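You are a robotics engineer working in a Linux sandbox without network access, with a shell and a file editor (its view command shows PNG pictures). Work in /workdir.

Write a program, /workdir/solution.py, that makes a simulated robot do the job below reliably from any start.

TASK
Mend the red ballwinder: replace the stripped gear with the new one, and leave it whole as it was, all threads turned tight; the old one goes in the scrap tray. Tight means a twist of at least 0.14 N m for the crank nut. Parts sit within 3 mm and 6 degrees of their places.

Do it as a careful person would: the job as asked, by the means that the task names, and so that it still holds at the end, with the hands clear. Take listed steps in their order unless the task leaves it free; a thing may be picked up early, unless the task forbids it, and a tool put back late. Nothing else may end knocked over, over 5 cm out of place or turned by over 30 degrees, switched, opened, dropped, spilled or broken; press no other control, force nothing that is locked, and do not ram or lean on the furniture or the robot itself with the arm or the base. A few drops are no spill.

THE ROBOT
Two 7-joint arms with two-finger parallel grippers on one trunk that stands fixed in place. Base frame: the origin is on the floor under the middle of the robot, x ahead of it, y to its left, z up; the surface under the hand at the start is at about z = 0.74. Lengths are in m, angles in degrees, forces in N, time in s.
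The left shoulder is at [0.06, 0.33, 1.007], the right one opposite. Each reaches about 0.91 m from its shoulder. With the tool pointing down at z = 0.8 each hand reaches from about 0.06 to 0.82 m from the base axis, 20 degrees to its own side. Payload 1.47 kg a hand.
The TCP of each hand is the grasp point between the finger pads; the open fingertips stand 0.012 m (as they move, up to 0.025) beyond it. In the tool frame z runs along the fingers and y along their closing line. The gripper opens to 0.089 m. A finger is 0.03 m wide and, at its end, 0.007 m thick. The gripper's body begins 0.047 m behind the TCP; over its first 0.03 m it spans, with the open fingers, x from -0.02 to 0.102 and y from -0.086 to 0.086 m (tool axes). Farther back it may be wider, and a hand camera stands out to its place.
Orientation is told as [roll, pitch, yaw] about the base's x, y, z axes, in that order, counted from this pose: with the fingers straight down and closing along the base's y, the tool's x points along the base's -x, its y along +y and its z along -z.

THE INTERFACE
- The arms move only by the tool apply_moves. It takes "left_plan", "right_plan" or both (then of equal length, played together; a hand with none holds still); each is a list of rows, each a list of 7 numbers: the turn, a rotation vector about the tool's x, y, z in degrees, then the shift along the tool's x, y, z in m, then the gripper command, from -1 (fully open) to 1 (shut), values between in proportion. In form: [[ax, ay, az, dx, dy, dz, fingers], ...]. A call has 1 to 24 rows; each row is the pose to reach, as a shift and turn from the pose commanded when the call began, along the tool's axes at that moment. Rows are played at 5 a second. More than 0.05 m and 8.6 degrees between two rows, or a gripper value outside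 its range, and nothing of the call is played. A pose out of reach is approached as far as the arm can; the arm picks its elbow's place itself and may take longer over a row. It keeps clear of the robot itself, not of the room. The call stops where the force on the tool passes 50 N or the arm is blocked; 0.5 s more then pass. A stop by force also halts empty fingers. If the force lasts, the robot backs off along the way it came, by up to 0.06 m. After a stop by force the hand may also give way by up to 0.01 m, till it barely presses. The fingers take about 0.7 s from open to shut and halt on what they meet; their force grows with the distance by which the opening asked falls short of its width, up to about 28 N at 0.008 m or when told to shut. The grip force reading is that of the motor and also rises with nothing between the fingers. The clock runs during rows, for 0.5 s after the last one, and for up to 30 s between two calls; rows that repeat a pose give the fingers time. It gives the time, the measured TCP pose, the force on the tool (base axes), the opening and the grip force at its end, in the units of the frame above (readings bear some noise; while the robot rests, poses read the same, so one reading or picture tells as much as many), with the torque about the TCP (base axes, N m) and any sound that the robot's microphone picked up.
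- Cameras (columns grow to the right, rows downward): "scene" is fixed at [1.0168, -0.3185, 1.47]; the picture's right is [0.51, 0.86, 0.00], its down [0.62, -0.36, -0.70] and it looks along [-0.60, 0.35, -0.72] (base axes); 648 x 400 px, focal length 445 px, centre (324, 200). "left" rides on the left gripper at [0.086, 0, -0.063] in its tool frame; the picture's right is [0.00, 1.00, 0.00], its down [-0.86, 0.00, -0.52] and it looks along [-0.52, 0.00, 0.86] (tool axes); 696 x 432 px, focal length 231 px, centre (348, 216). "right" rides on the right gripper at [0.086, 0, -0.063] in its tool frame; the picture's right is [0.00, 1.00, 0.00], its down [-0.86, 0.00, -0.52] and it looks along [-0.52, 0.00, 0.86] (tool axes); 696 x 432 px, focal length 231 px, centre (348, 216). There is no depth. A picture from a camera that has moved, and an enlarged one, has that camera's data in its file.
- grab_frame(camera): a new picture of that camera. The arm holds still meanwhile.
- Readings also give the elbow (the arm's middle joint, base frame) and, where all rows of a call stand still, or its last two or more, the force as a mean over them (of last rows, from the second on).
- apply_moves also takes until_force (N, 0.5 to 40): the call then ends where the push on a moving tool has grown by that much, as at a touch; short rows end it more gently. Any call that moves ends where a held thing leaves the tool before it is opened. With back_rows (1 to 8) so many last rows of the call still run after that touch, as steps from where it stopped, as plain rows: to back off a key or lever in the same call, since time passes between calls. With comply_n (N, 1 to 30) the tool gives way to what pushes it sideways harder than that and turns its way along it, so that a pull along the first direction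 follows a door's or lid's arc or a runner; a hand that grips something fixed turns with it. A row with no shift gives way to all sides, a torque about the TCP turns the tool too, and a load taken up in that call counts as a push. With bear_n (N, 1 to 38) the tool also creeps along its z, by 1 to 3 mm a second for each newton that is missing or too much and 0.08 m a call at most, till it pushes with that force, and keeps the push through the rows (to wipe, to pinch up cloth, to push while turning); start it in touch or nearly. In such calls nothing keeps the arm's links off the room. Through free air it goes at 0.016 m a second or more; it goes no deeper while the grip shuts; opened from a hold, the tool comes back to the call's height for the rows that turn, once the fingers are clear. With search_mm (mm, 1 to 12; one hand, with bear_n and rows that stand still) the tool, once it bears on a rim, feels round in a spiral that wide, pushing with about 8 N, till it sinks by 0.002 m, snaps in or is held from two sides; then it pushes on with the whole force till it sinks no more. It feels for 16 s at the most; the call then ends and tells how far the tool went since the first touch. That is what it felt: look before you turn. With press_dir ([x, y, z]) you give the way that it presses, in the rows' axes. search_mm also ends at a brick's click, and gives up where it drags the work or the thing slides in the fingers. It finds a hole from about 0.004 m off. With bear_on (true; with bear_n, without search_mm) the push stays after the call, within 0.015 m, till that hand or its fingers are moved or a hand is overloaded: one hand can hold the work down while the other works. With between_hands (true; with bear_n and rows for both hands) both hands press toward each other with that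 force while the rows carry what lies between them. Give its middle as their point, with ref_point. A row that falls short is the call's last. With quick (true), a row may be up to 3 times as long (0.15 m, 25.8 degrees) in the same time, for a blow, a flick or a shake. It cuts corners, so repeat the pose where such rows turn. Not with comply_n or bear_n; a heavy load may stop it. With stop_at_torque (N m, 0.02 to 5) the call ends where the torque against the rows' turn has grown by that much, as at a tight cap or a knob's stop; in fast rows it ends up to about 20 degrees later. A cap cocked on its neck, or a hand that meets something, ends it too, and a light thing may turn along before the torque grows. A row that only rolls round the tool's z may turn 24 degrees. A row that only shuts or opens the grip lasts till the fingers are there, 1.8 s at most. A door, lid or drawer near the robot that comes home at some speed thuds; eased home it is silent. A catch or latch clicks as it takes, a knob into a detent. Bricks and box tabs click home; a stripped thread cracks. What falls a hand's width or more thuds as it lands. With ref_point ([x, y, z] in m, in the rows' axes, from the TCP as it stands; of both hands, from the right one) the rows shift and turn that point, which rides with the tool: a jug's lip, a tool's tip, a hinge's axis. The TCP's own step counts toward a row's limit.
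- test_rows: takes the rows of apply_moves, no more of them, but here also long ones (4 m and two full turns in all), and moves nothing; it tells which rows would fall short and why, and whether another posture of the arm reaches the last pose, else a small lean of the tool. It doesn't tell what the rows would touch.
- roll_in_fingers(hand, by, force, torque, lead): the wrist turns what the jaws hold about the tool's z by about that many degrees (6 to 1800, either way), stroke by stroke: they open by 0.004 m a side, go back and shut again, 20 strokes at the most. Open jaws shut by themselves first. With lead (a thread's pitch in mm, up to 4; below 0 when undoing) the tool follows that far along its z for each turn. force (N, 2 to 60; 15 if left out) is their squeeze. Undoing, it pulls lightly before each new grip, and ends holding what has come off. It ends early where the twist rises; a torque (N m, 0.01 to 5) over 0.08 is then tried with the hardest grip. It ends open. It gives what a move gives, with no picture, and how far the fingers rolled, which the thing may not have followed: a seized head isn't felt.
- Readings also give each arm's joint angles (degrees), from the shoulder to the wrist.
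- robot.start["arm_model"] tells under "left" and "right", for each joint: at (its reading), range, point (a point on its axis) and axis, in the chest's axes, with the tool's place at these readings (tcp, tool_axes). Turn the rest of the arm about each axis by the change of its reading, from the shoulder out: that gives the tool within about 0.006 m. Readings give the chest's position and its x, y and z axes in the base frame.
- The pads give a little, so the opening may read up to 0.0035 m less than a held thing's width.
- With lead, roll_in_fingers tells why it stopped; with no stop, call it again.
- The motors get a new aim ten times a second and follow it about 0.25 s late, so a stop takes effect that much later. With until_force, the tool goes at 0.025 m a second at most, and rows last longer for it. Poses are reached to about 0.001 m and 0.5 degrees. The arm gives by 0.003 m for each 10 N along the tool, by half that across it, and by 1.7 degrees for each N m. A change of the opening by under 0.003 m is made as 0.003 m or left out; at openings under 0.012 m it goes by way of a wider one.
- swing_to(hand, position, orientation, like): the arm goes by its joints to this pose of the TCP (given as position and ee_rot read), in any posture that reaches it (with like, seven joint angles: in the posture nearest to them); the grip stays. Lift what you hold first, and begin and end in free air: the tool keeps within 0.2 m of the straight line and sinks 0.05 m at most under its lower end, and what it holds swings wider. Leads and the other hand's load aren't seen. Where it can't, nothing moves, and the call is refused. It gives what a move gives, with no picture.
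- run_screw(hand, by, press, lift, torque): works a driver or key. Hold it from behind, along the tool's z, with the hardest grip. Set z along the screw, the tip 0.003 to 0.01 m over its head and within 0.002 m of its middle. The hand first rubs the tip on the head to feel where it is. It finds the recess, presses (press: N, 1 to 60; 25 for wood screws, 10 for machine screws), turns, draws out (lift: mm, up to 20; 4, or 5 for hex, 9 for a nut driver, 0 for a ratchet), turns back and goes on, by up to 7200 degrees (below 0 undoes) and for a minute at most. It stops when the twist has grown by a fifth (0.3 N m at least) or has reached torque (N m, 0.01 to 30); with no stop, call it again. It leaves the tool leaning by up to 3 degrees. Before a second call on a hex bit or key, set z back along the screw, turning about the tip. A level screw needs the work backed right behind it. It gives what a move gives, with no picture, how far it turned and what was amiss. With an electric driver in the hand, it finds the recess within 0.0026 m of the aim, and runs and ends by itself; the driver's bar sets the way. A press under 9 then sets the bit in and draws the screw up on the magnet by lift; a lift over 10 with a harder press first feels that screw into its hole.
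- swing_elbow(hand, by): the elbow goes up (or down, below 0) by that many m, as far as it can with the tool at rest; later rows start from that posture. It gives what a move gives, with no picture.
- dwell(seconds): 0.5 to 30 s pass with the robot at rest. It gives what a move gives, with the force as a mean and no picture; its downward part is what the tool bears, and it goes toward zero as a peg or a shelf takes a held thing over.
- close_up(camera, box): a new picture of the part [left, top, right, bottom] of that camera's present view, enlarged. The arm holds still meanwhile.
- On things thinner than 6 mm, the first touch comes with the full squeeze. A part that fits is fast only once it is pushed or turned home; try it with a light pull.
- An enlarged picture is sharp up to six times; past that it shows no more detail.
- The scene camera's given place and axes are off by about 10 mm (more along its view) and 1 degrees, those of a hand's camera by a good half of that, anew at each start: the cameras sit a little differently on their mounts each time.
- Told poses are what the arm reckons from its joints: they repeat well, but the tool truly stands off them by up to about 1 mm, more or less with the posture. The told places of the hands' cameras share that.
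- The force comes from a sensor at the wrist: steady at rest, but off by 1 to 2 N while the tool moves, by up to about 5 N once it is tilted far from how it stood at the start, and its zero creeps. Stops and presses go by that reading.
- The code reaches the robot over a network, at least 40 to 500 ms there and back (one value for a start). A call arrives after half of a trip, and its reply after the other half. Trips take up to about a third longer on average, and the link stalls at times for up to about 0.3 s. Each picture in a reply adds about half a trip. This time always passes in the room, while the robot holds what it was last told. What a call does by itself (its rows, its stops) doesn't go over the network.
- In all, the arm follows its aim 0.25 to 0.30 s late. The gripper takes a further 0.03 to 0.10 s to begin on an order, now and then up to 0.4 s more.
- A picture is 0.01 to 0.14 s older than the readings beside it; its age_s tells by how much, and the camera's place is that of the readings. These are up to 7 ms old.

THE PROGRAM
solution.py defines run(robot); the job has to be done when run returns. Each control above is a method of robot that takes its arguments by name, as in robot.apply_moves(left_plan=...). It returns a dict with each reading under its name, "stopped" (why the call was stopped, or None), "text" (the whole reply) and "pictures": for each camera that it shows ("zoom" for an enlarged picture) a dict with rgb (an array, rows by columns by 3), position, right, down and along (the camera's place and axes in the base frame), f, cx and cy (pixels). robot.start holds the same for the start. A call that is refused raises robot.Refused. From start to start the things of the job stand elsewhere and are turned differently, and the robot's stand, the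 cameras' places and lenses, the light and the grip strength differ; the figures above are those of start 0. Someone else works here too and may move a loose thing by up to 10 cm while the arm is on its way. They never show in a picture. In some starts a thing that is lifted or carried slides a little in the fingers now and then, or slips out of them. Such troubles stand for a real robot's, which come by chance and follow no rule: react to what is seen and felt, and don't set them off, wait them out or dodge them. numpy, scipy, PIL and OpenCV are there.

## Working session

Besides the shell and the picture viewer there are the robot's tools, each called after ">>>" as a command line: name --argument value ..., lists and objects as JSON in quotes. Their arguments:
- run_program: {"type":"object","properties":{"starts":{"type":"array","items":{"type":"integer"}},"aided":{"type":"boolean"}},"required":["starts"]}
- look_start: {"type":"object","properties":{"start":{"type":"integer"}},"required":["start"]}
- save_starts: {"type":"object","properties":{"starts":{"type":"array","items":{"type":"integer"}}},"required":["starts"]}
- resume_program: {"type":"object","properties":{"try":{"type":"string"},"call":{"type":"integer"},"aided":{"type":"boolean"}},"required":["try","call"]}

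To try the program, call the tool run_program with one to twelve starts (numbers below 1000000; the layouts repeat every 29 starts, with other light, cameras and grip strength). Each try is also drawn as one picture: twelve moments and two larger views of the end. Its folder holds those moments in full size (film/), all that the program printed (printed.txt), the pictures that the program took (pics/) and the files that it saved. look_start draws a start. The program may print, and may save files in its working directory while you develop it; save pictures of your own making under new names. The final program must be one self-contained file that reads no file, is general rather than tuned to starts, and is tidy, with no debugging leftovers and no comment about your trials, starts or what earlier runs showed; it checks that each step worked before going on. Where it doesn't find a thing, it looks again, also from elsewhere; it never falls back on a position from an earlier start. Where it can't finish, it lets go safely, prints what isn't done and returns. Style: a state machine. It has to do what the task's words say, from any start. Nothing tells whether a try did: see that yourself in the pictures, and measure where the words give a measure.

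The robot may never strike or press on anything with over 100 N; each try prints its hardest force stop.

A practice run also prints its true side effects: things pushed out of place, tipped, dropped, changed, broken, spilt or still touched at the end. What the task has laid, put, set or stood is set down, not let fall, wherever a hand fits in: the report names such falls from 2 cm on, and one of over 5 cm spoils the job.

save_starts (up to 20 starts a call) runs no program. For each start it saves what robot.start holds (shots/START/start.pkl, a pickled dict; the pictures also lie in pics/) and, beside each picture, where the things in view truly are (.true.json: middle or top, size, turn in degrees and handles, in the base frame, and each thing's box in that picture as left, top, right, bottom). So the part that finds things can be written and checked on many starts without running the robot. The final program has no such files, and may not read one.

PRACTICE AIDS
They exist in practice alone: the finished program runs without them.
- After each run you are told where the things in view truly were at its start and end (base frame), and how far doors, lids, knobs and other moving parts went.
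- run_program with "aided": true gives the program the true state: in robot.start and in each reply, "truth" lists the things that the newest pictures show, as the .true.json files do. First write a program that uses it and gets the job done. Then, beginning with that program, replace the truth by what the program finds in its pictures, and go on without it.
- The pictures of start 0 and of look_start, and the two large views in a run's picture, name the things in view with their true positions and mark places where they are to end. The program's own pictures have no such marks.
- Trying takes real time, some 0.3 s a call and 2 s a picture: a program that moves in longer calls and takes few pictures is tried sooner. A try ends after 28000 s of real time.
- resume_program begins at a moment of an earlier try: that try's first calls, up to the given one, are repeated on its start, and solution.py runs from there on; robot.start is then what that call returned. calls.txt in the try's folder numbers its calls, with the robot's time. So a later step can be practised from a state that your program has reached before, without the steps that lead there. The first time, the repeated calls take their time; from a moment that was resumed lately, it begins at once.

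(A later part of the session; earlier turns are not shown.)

```bash
cd /workdir; cat > dev/k.py <<'E'
import pickle,numpy as np
from scipy.spatial.transform import Rotation as Rot
np.set_printoptions(precision=4,suppress=True,linewidth=160)
R0=np.diag([-1.,1,-1])
def fk(m,q):
    R=np.eye(3);t=np.zeros(3);pts=[];axs=[]
    for i in range(7):
        a=np.array(m['axis'][i]);a/=np.linalg.norm(a);p=np.array(m['point'][i])
        pts.append(R@p+t);axs.append(R@a)
        Ri=Rot.from_rotvec(a*np.radians(q[i]-m['at'][i])).as_matrix()
        t=t+R@(p-Ri@p);R=R@Ri
    return R@np.array(m['tcp'])+t,R@np.array(m['tool_axes']).T,np.array(pts),np.array(axs)
d=pickle.load(open('shots/0/start.pkl','rb'))
for h in ['left','right']:
    p,R,pts,axs=fk(d['arm_model'][h],[0,0,0,90,0,90,0])
    print(h,p,'\n',R,'\n',pts,'\n',axs)
for s in range(29):
    d=pickle.load(open(f'shots/{s}/start.pkl','rb'))
    o=''
    for h in ['left','right']:
        P=d['pictures'][h];R=Rot.from_euler('xyz',d[h+'_ee_rot'],degrees=True).as_matrix()@R0
        C=np.array([P['right'],P['down'],P['along']]).T
        C0=np.array([[0,1,0],[-.856,0,-.517],[-.517,0,.856]]).T
        o+=f" {R.T@(P['position']-d[h+'_position'])} {Rot.from_matrix(C0.T@R.T@C).as_rotvec(degrees=True).round(2)} {d[h+'_joint angles']}"
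    print(s,o)
E
python3 dev/k.py
```

```text
left [0.531  0.33   0.1238] 
 [[ 1.      0.      0.0001]
 [ 0.     -1.      0.    ]
 [ 0.0001 -0.     -1.    ]] 
 [[0.06   0.33   0.    ]
 [0.06   0.33   0.    ]
 [0.06   0.33   0.293 ]
 [0.1125 0.33   0.293 ]
 [0.455  0.33   0.3706]
 [0.455  0.33   0.3706]
 [0.531  0.33   0.2736]] 
 [[ 0.      0.     -1.    ]
 [ 0.      1.      0.    ]
 [ 0.0001  0.0001 -1.    ]
 [-0.      1.      0.    ]
 [-1.      0.     -0.0001]
 [-0.      1.      0.    ]
 [-0.0001 -0.      1.    ]]
right [ 0.531  -0.3299  0.1237] 
 [[ 1.      0.0001 -0.    ]
 [ 0.0001 -1.      0.0001]
 [-0.     -0.0001 -1.    ]] 
 [[ 0.06   -0.33    0.    ]
 [ 0.06   -0.33    0.    ]
 [ 0.06   -0.33    0.293 ]
 [ 0.1125 -0.3299  0.293 ]
 [ 0.455  -0.3299  0.3705]
 [ 0.455  -0.3299  0.3705]
 [ 0.531  -0.33    0.2735]] 
 [[ 0.      0.      1.    ]
 [-0.      1.      0.    ]
 [-0.0001 -0.      1.    ]
 [-0.0001  1.     -0.    ]
 [ 1.      0.0001  0.    ]
 [-0.0001  1.      0.    ]
 [-0.      0.0001 -1.    ]]
0  [ 0.086  -0.0007 -0.0632] [ 0.    0.02 -0.12] [49.8, -16.0, -11.4, 110.6, -3.2, 85.1, -140.9] [ 0.0853 -0.0015 -0.0639] [-0.01  0.   -0.16] [90.8, -36.2, -59.6, 118.4, -30.9, 83.0, -139.0]
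1  [ 0.0859 -0.0002 -0.0637] [-0.06  0.09  0.  ] [60.3, -44.5, -33.9, 127.0, -23.0, 92.1, -146.2] [ 0.0853 -0.0013 -0.0639] [-0.14  0.1   0.  ] [50.5, -18.5, -13.0, 117.2, -4.1, 80.9, -141.1]
2  [ 0.0861 -0.0002 -0.0634] [-0.06  0.04  0.07] [52.7, -23.0, -16.0, 115.2, -6.2, 87.1, -141.7] [ 0.0837 -0.0015 -0.0612] [-0.1   0.04  0.03] [87.6, -43.1, -46.3, 115.8, -29.8, 96.1, -133.2]
3  [ 0.0862 -0.0003 -0.0634] [-0.07  0.06  0.09] [48.4, -24.7, -13.3, 116.3, -5.5, 87.8, -143.4] [ 0.0853 -0.0013 -0.064 ] [-0.05 -0.01  0.02] [55.5, -21.4, -17.7, 118.2, -6.5, 82.3, -140.1]
4  [ 0.0859  0.     -0.0636] [0.1  0.08 0.04] [27.6, -15.4, -4.2, 118.7, -1.1, 76.8, -156.1] [ 0.0851 -0.0013 -0.064 ] [0.06 0.09 0.08] [56.1, -20.0, -17.6, 112.9, -6.0, 86.3, -140.1]
5  [ 0.0861 -0.0002 -0.0635] [ 0.04  0.13 -0.01] [64.8, -29.8, -25.6, 119.1, -12.4, 88.3, -137.3] [ 0.0849 -0.0017 -0.0641] [0.07 0.15 0.02] [65.5, -24.9, -37.2, 122.2, -15.0, 78.5, -145.9]
6  [ 0.0858 -0.0001 -0.0635] [ 0.05 -0.02 -0.01] [62.8, -36.6, -23.8, 116.7, -14.0, 97.3, -138.4] [ 0.0854 -0.0012 -0.0637] [-0.02 -0.01  0.07] [53.9, -17.3, -15.1, 112.7, -4.5, 84.0, -140.1]
7  [ 0.086  -0.0003 -0.0632] [-0.01 -0.14  0.04] [72.5, -24.5, -42.6, 122.6, -16.8, 76.6, -143.4] [ 0.0851 -0.0013 -0.0638] [-0.02 -0.14  0.06] [64.0, -33.3, -36.5, 124.7, -19.2, 83.5, -145.5]
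8  [ 0.0861 -0.0004 -0.0634] [-0.04  0.01  0.05] [46.1, -13.6, -7.7, 104.6, -1.9, 89.0, -141.4] [ 0.0856 -0.0016 -0.0639] [-0.03 -0.01  0.01] [88.3, -43.6, -47.0, 116.7, -30.4, 95.3, -132.7]
9  [ 0.086  -0.     -0.0634] [ 0.07 -0.   -0.06] [48.9, -14.8, -10.4, 107.0, -2.6, 87.7, -141.1] [ 0.0854 -0.0013 -0.064 ] [ 0.    0.02 -0.07] [64.6, -30.9, -36.6, 123.1, -17.9, 82.9, -145.7]
10  [ 0.0857 -0.     -0.0634] [-0.05  0.01  0.04] [45.8, -25.6, -23.3, 125.8, -10.1, 78.1, -153.4] [ 0.0854 -0.0016 -0.0642] [-0.06 -0.    0.03] [57.7, -22.2, -19.2, 112.3, -7.2, 88.8, -140.1]
11  [ 0.0861 -0.0001 -0.0635] [ 0.07 -0.12  0.03] [71.6, -27.6, -41.8, 123.2, -18.3, 78.7, -143.1] [ 0.0854 -0.0015 -0.064 ] [ 0.01 -0.08  0.02] [88.1, -39.4, -54.9, 119.8, -31.3, 86.1, -137.2]
12  [ 0.086  -0.0002 -0.0634] [ 0.02 -0.03 -0.09] [90.0, -45.0, -51.7, 124.4, -33.7, 87.9, -130.4] [ 0.0853 -0.0015 -0.0637] [ 0.    0.03 -0.04] [93.7, -26.4, -55.6, 113.1, -21.7, 83.1, -136.1]
13  [ 0.086  -0.0002 -0.0632] [ 0.03  0.1  -0.06] [50.7, -29.7, -16.1, 116.4, -7.8, 92.2, -143.6] [ 0.0854 -0.0016 -0.0638] [ 0.05  0.14 -0.09] [65.5, -19.7, -35.4, 114.3, -11.4, 82.1, -146.9]
14  [ 0.0859  0.0001 -0.0634] [ 0.07 -0.09 -0.01] [47.8, -34.2, -25.5, 122.0, -14.0, 89.5, -153.7] [ 0.0852 -0.0012 -0.0639] [ 0.1  -0.02  0.04] [40.3, -13.5, -3.0, 102.6, -0.8, 90.9, -142.5]
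15  [ 0.0858 -0.0002 -0.0632] [-0.08 -0.03 -0.02] [60.4, -21.7, -32.7, 120.3, -11.8, 78.4, -148.0] [ 0.0852 -0.0011 -0.0641] [-0.08 -0.03 -0.06] [58.3, -21.8, -19.7, 112.8, -7.2, 87.9, -139.8]
16  [ 0.086  -0.0003 -0.0632] [ 0.02 -0.03  0.04] [64.5, -37.6, -25.5, 121.7, -15.3, 92.9, -137.0] [ 0.0854 -0.0012 -0.064 ] [-0.01 -0.04  0.12] [52.5, -17.0, -14.1, 115.8, -4.2, 80.7, -140.2]
17  [ 0.0863  0.     -0.0632] [-0.03  0.06 -0.08] [69.2, -35.4, -39.4, 123.3, -21.7, 85.8, -142.9] [ 0.0855 -0.0015 -0.0637] [-0.04  0.11 -0.13] [61.0, -28.1, -22.7, 116.6, -10.5, 89.5, -139.1]
18  [ 0.0859 -0.     -0.0634] [0.02 0.06 0.03] [90.5, -41.7, -48.6, 115.4, -30.0, 94.4, -132.4] [ 0.0853 -0.0013 -0.0637] [-0.06  0.02 -0.01] [73.5, -13.3, -42.0, 116.0, -9.3, 74.1, -145.2]
19  [ 0.0862 -0.0005 -0.0636] [ 0.13 -0.04 -0.09] [53.1, -17.9, -15.0, 117.7, -4.3, 79.6, -140.4] [ 0.0853 -0.001  -0.0641] [ 0.11 -0.02 -0.07] [88.9, -35.3, -53.2, 111.0, -27.5, 91.7, -139.5]
20  [ 0.0861  0.0001 -0.0636] [-0.05 -0.12  0.09] [30.8, -20.0, -9.7, 125.4, -3.4, 74.4, -157.1] [ 0.0853 -0.0009 -0.0642] [ 0.01 -0.03  0.15] [57.4, -22.8, -19.4, 116.3, -7.4, 85.4, -139.9]
21  [ 0.086  -0.0003 -0.0633] [-0.07  0.04 -0.06] [47.3, -21.8, -11.7, 111.5, -4.3, 89.8, -143.5] [ 0.0856 -0.0015 -0.064 ] [-0.07  0.08 -0.08] [65.4, -16.0, -35.5, 117.1, -9.6, 76.1, -146.7]
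22  [ 0.0861 -0.0003 -0.0633] [ 0.06  0.08 -0.01] [37.3, -11.9, 1.4, 115.6, 0.3, 76.3, -141.4] [ 0.0852 -0.0014 -0.0639] [0.1  0.09 0.01] [64.7, -29.9, -36.4, 121.6, -17.3, 83.5, -145.8]
23  [ 0.086  -0.0001 -0.0635] [0.01 0.03 0.03] [95.7, -44.7, -57.5, 107.9, -36.9, 98.0, -138.4] [ 0.0853 -0.0014 -0.0636] [-0.07 -0.03  0.04] [43.8, -12.4, -5.2, 104.0, -1.1, 88.3, -141.1]
24  [ 0.0857 -0.0003 -0.0635] [0.07 0.03 0.01] [47.7, -14.8, -9.8, 103.6, -2.4, 91.1, -141.7] [ 0.0855 -0.0013 -0.0641] [ 0.    0.04 -0.02] [67.4, -32.8, -26.5, 114.7, -14.1, 95.1, -136.6]
25  [ 0.0859 -0.0003 -0.0635] [-0.03 -0.12  0.11] [43.9, -13.6, -5.7, 106.0, -1.4, 87.6, -141.6] [ 0.0855 -0.0014 -0.064 ] [-0.03 -0.09  0.05] [79.1, -45.6, -52.3, 119.9, -34.4, 91.7, -144.1]
26  [ 0.0862 -0.0005 -0.0633] [ 0.05  0.04 -0.  ] [36.8, -12.3, 1.6, 111.0, 0.3, 81.2, -141.7] [ 0.0852 -0.0013 -0.0637] [0.08 0.05 0.05] [62.9, -37.8, -36.3, 127.3, -21.3, 85.1, -145.3]
27  [ 0.0864 -0.0003 -0.0632] [ 0.03 -0.07 -0.09] [39.0, -25.6, -6.8, 118.3, -2.9, 87.2, -147.0] [ 0.0855 -0.0014 -0.0639] [ 0.05 -0.1  -0.04] [52.1, -16.7, -13.5, 116.1, -4.0, 80.2, -140.2]
28  [ 0.0858 -0.0001 -0.0636] [-0.1  -0.05  0.05] [44.7, -9.6, -16.0, 113.7, -2.7, 75.6, -150.4] [ 0.0853 -0.0013 -0.0639] [-0.06  0.    0.03] [57.5, -24.2, -20.1, 121.0, -8.1, 82.0, -139.8]
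```

```bash
cd /workdir; cat > dev/lib1.py <<'E'
import pickle, time
import cv2
import numpy as np
from scipy.spatial.transform import Rotation
DOWN=np.diag([-1.,1,-1])
def turn(v): return Rotation.from_rotvec(np.asarray(v,float),degrees=True).as_matrix()
def rotvec(R): return Rotation.from_matrix(R).as_rotvec(degrees=True)
def wrap(a,period=360.): return (a+period/2)%period-period/2
def axes(yaw,lean=(0,0,0)): return turn(lean)@turn([0,0,yaw])@DOWN
def split(R):
    up=-R[:,2]; c=np.cross([0,0,1.],up); s=np.linalg.norm(c)
    lean=c/s*np.degrees(np.arctan2(s,up[2])) if s>1e-9 else np.zeros(3)
    F=turn(-lean)@R@DOWN
    return np.degrees(np.arctan2(F[1,0],F[0,0])),lean
def tip(w): return 0.0253-(0.0485-np.sqrt(0.0485**2-((w-0.023)/2)**2))
class Link:
    def __init__(s,robot): s.robot=robot; s.now=robot.start
    def call(s,name,**k):
        r=getattr(s.robot,name)(**k)
        if 'left_position' in r: s.now=r
        return r
class Arm:
    def __init__(s,link,side):
        s.link=link; s.side=side; s.sign=1 if side=='left' else -1
        s.shoulder=np.array([0.06,0.33*s.sign,1.007]); s.grip=-1.; s.sync()
    def read(s,k): return s.link.now[s.side+'_'+k]
    @property
    def p(s): return np.array(s.read('position'))
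    @property
    def R(s): return Rotation.from_euler('xyz',s.read('ee_rot'),degrees=True).as_matrix()@DOWN
    def sync(s): s.aim=(s.p,s.R)
    def azimuth(s,p): return np.degrees(np.arctan2(p[1]-s.shoulder[1],p[0]-s.shoulder[0]))
    def joints(s,p,yaw):
        r=np.hypot(*(p-s.shoulder)[:2])-0.076; z=p[2]+0.2468-s.shoulder[2]
        a,b=0.2977,0.3512; d=min(np.hypot(r,z),a+b-1e-4)
        e=np.degrees(np.arctan2(r,z)-np.arccos((a*a+d*d-b*b)/(2*a*d)))
        q2=e-10.16; q4=180-np.degrees(np.arccos((a*a+b*b-d*d)/(2*a*b)))+10.16+12.77
        az=s.azimuth(p)
        return [-s.sign*az,q2,0,q4,0,180-q2-q4,s.sign*((yaw-az)%360-180)]
    def swing(s,p,yaw):
        p=np.array(p,float)
        r=s.link.call('swing_to',hand=s.side,position=p.tolist(),orientation=[0,0,float(wrap(yaw))],like=[float(q) for q in s.joints(p,yaw)])
        s.sync(); return r
    def move(s,p=None,R=None,width=None,step=0.045,hold=0,**k):
        p0,R0=s.aim
        p=p0 if p is None else np.array(p,float); R=R0 if R is None else R
        if width is not None: s.grip=float(np.clip(1-2*width/0.0888,-1,1))
        y0,l0=split(R0); y1,l1=split(R)
        now=180+s.sign*s.read('joint angles')[6]
        want=(y1-s.azimuth(p))%360+s.azimuth(p)-now-s.azimuth(p0)
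        dy=wrap(y1-y0)
        if abs(dy)>12: dy=want+wrap(y1-y0-want)
        n=int(max(1,np.ceil(np.linalg.norm(p-p0)/step),np.ceil((abs(dy)+np.linalg.norm(l1-l0))/8.2)))
        poses=[(p0+(p-p0)*i/n,axes(y0+dy*i/n,l0+(l1-l0)*i/n)) for i in range(1,n+1)]
        poses+=[poses[-1]]*hold
        while poses:
            part,poses=poses[:20],poses[20:]
            p0,R0=s.aim
            rows=[[*map(float,rotvec(R0.T@Ri)),*map(float,R0.T@(pi-p0)),s.grip] for pi,Ri in part]
            r=s.link.call('apply_moves',**{s.side+'_plan':rows},**k)
            s.aim=part[-1]
            if r['stopped'] or np.linalg.norm(s.p-s.aim[0])>0.004: s.sync(); return r
        return r
    def settle(s,p,R,n=3,tol=0.0003,log=False):
        for i in range(n):
            e=p-s.p; a=rotvec(R@s.R.T)
            if log: print('   err',(e*1000).round(1),a.round(2))
            if np.linalg.norm(e)<tol and np.linalg.norm(a)<0.25: break
            s.sync(); s.move(p,R)
    def show(s,tag=''):
        r=s.link.now
        print(tag,'t',r['time_s'],*[f"{a} {s.read(k)}" for a,k in [('p','position'),('r','ee_rot'),('F','wrist_force'),('T','wrist_torque'),('w','gripper_width'),('q','joint angles')]],'stop',r['stopped'])
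    def pic(s,tag,box=None):
        r=s.link.robot.grab_frame(camera=s.side) if box is None else s.link.robot.close_up(camera=s.side,box=[int(b) for b in box])
        P=dict(r['pictures'][s.side if box is None else 'zoom']); P['tool']=(s.p,s.R); P['side']=s.side; P['width']=s.read('gripper_width'); P['truth']=r.get('truth'); P['q']=s.read('joint angles')
        P['keys']=list(r.keys())
        pickle.dump(P,open(f'my_{tag}.pkl','wb')); cv2.imwrite(f'my_{tag}.png',P['rgb'][:,:,::-1]); return P
    def snap(s,tag,X,half):
        C=s.R@np.array([[0,1,0],[-.856,0,-.517],[-.517,0,.856]]).T
        d=C.T@(X-s.p-s.R@[0.086,0,-0.063]); u=np.array([348,216])+231.3*d[:2]/d[2]; k=min(231.3*half/d[2],215)
        u=np.clip(u,[k*1.611,k],[696-k*1.611,432-k])
        return s.pic(tag,[u[0]-k*1.611,u[1]-k,u[0]+k*1.611,u[1]+k])
def truth(r):
    return {x['name']:x for x in r['truth'] if 'centre' in x}
E
cat > dev/e6.py <<'E'
def run(robot):
    t0=time.time()
    L=Link(robot); A={h:Arm(L,h) for h in ('left','right')}
    T=truth(robot.start)
    for a in A.values():
        a.swing([0.52,0.2*a.sign,1.02],0); a.show('swing'); print(a.joints(a.p,0))
    print('real',time.time()-t0)
    for a in A.values():
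        P=a.pic('over_'+a.side); T.update(truth(P))
    print('real',time.time()-t0)
    for a in A.values():
        a.move([0.45,0.45*a.sign,1.08],axes(40*a.sign+a.azimuth([0.45,0.45*a.sign]))); a.show('park')
    nut=np.array(T['crank nut']['centre']); G=np.array(T['gear guard']['centre'])
    near=lambda X: A['left' if X[1]>0 else 'right']
    a=near(nut); az=a.azimuth(nut); u=np.array([np.cos(np.radians(az)),np.sin(np.radians(az)),0])
    for i,(psi,z,back) in enumerate([(40,0.96,0.06),(40,0.9,0.01),(130,0.9,0.01),(220,0.9,0.01),(310,0.9,0.01),(310,0.94,0.05)]):
        psi=psi if a.sign>0 else 360-psi
        a.move(np.array([*nut[:2],z])-u*back,axes(az+psi)); a.show('cal')
        P=a.snap(f'cal{i}',G,0.065)
    print('real',time.time()-t0,P['keys'])
    for d in ([0,0,-0.01],[0.02,0,0],[0,0.03,0],[-0.03,-0.03,0.01]):
        p=a.aim[0]+d; R=a.aim[1]; a.move(p,R); a.settle(p,R,5,0.0002,True); print()
    print('real',time.time()-t0)
    N=np.array(T['new gear']['centre']); b=near(N)
    if b is not a: a.move([0.45,0.45*a.sign,1.08],axes(40*a.sign+a.azimuth([0.45,0.45*a.sign])))
    az=b.azimuth(N); u=np.array([np.cos(np.radians(az)),np.sin(np.radians(az)),0])
    for i,(psi,z,back) in enumerate([(40,0.93,0.07),(40,0.88,0.02),(160,0.88,0.02),(280,0.88,0.02)]):
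        psi=psi if b.sign>0 else 360-psi
        b.move(np.array([*N[:2],z])-u*back,axes(az+psi)); b.show('ng')
        P=b.snap(f'ng{i}',N,0.05)
    print('real',time.time()-t0)
E
cat dev/lib1.py dev/e6.py > solution.py
```

```text
(no output)
```

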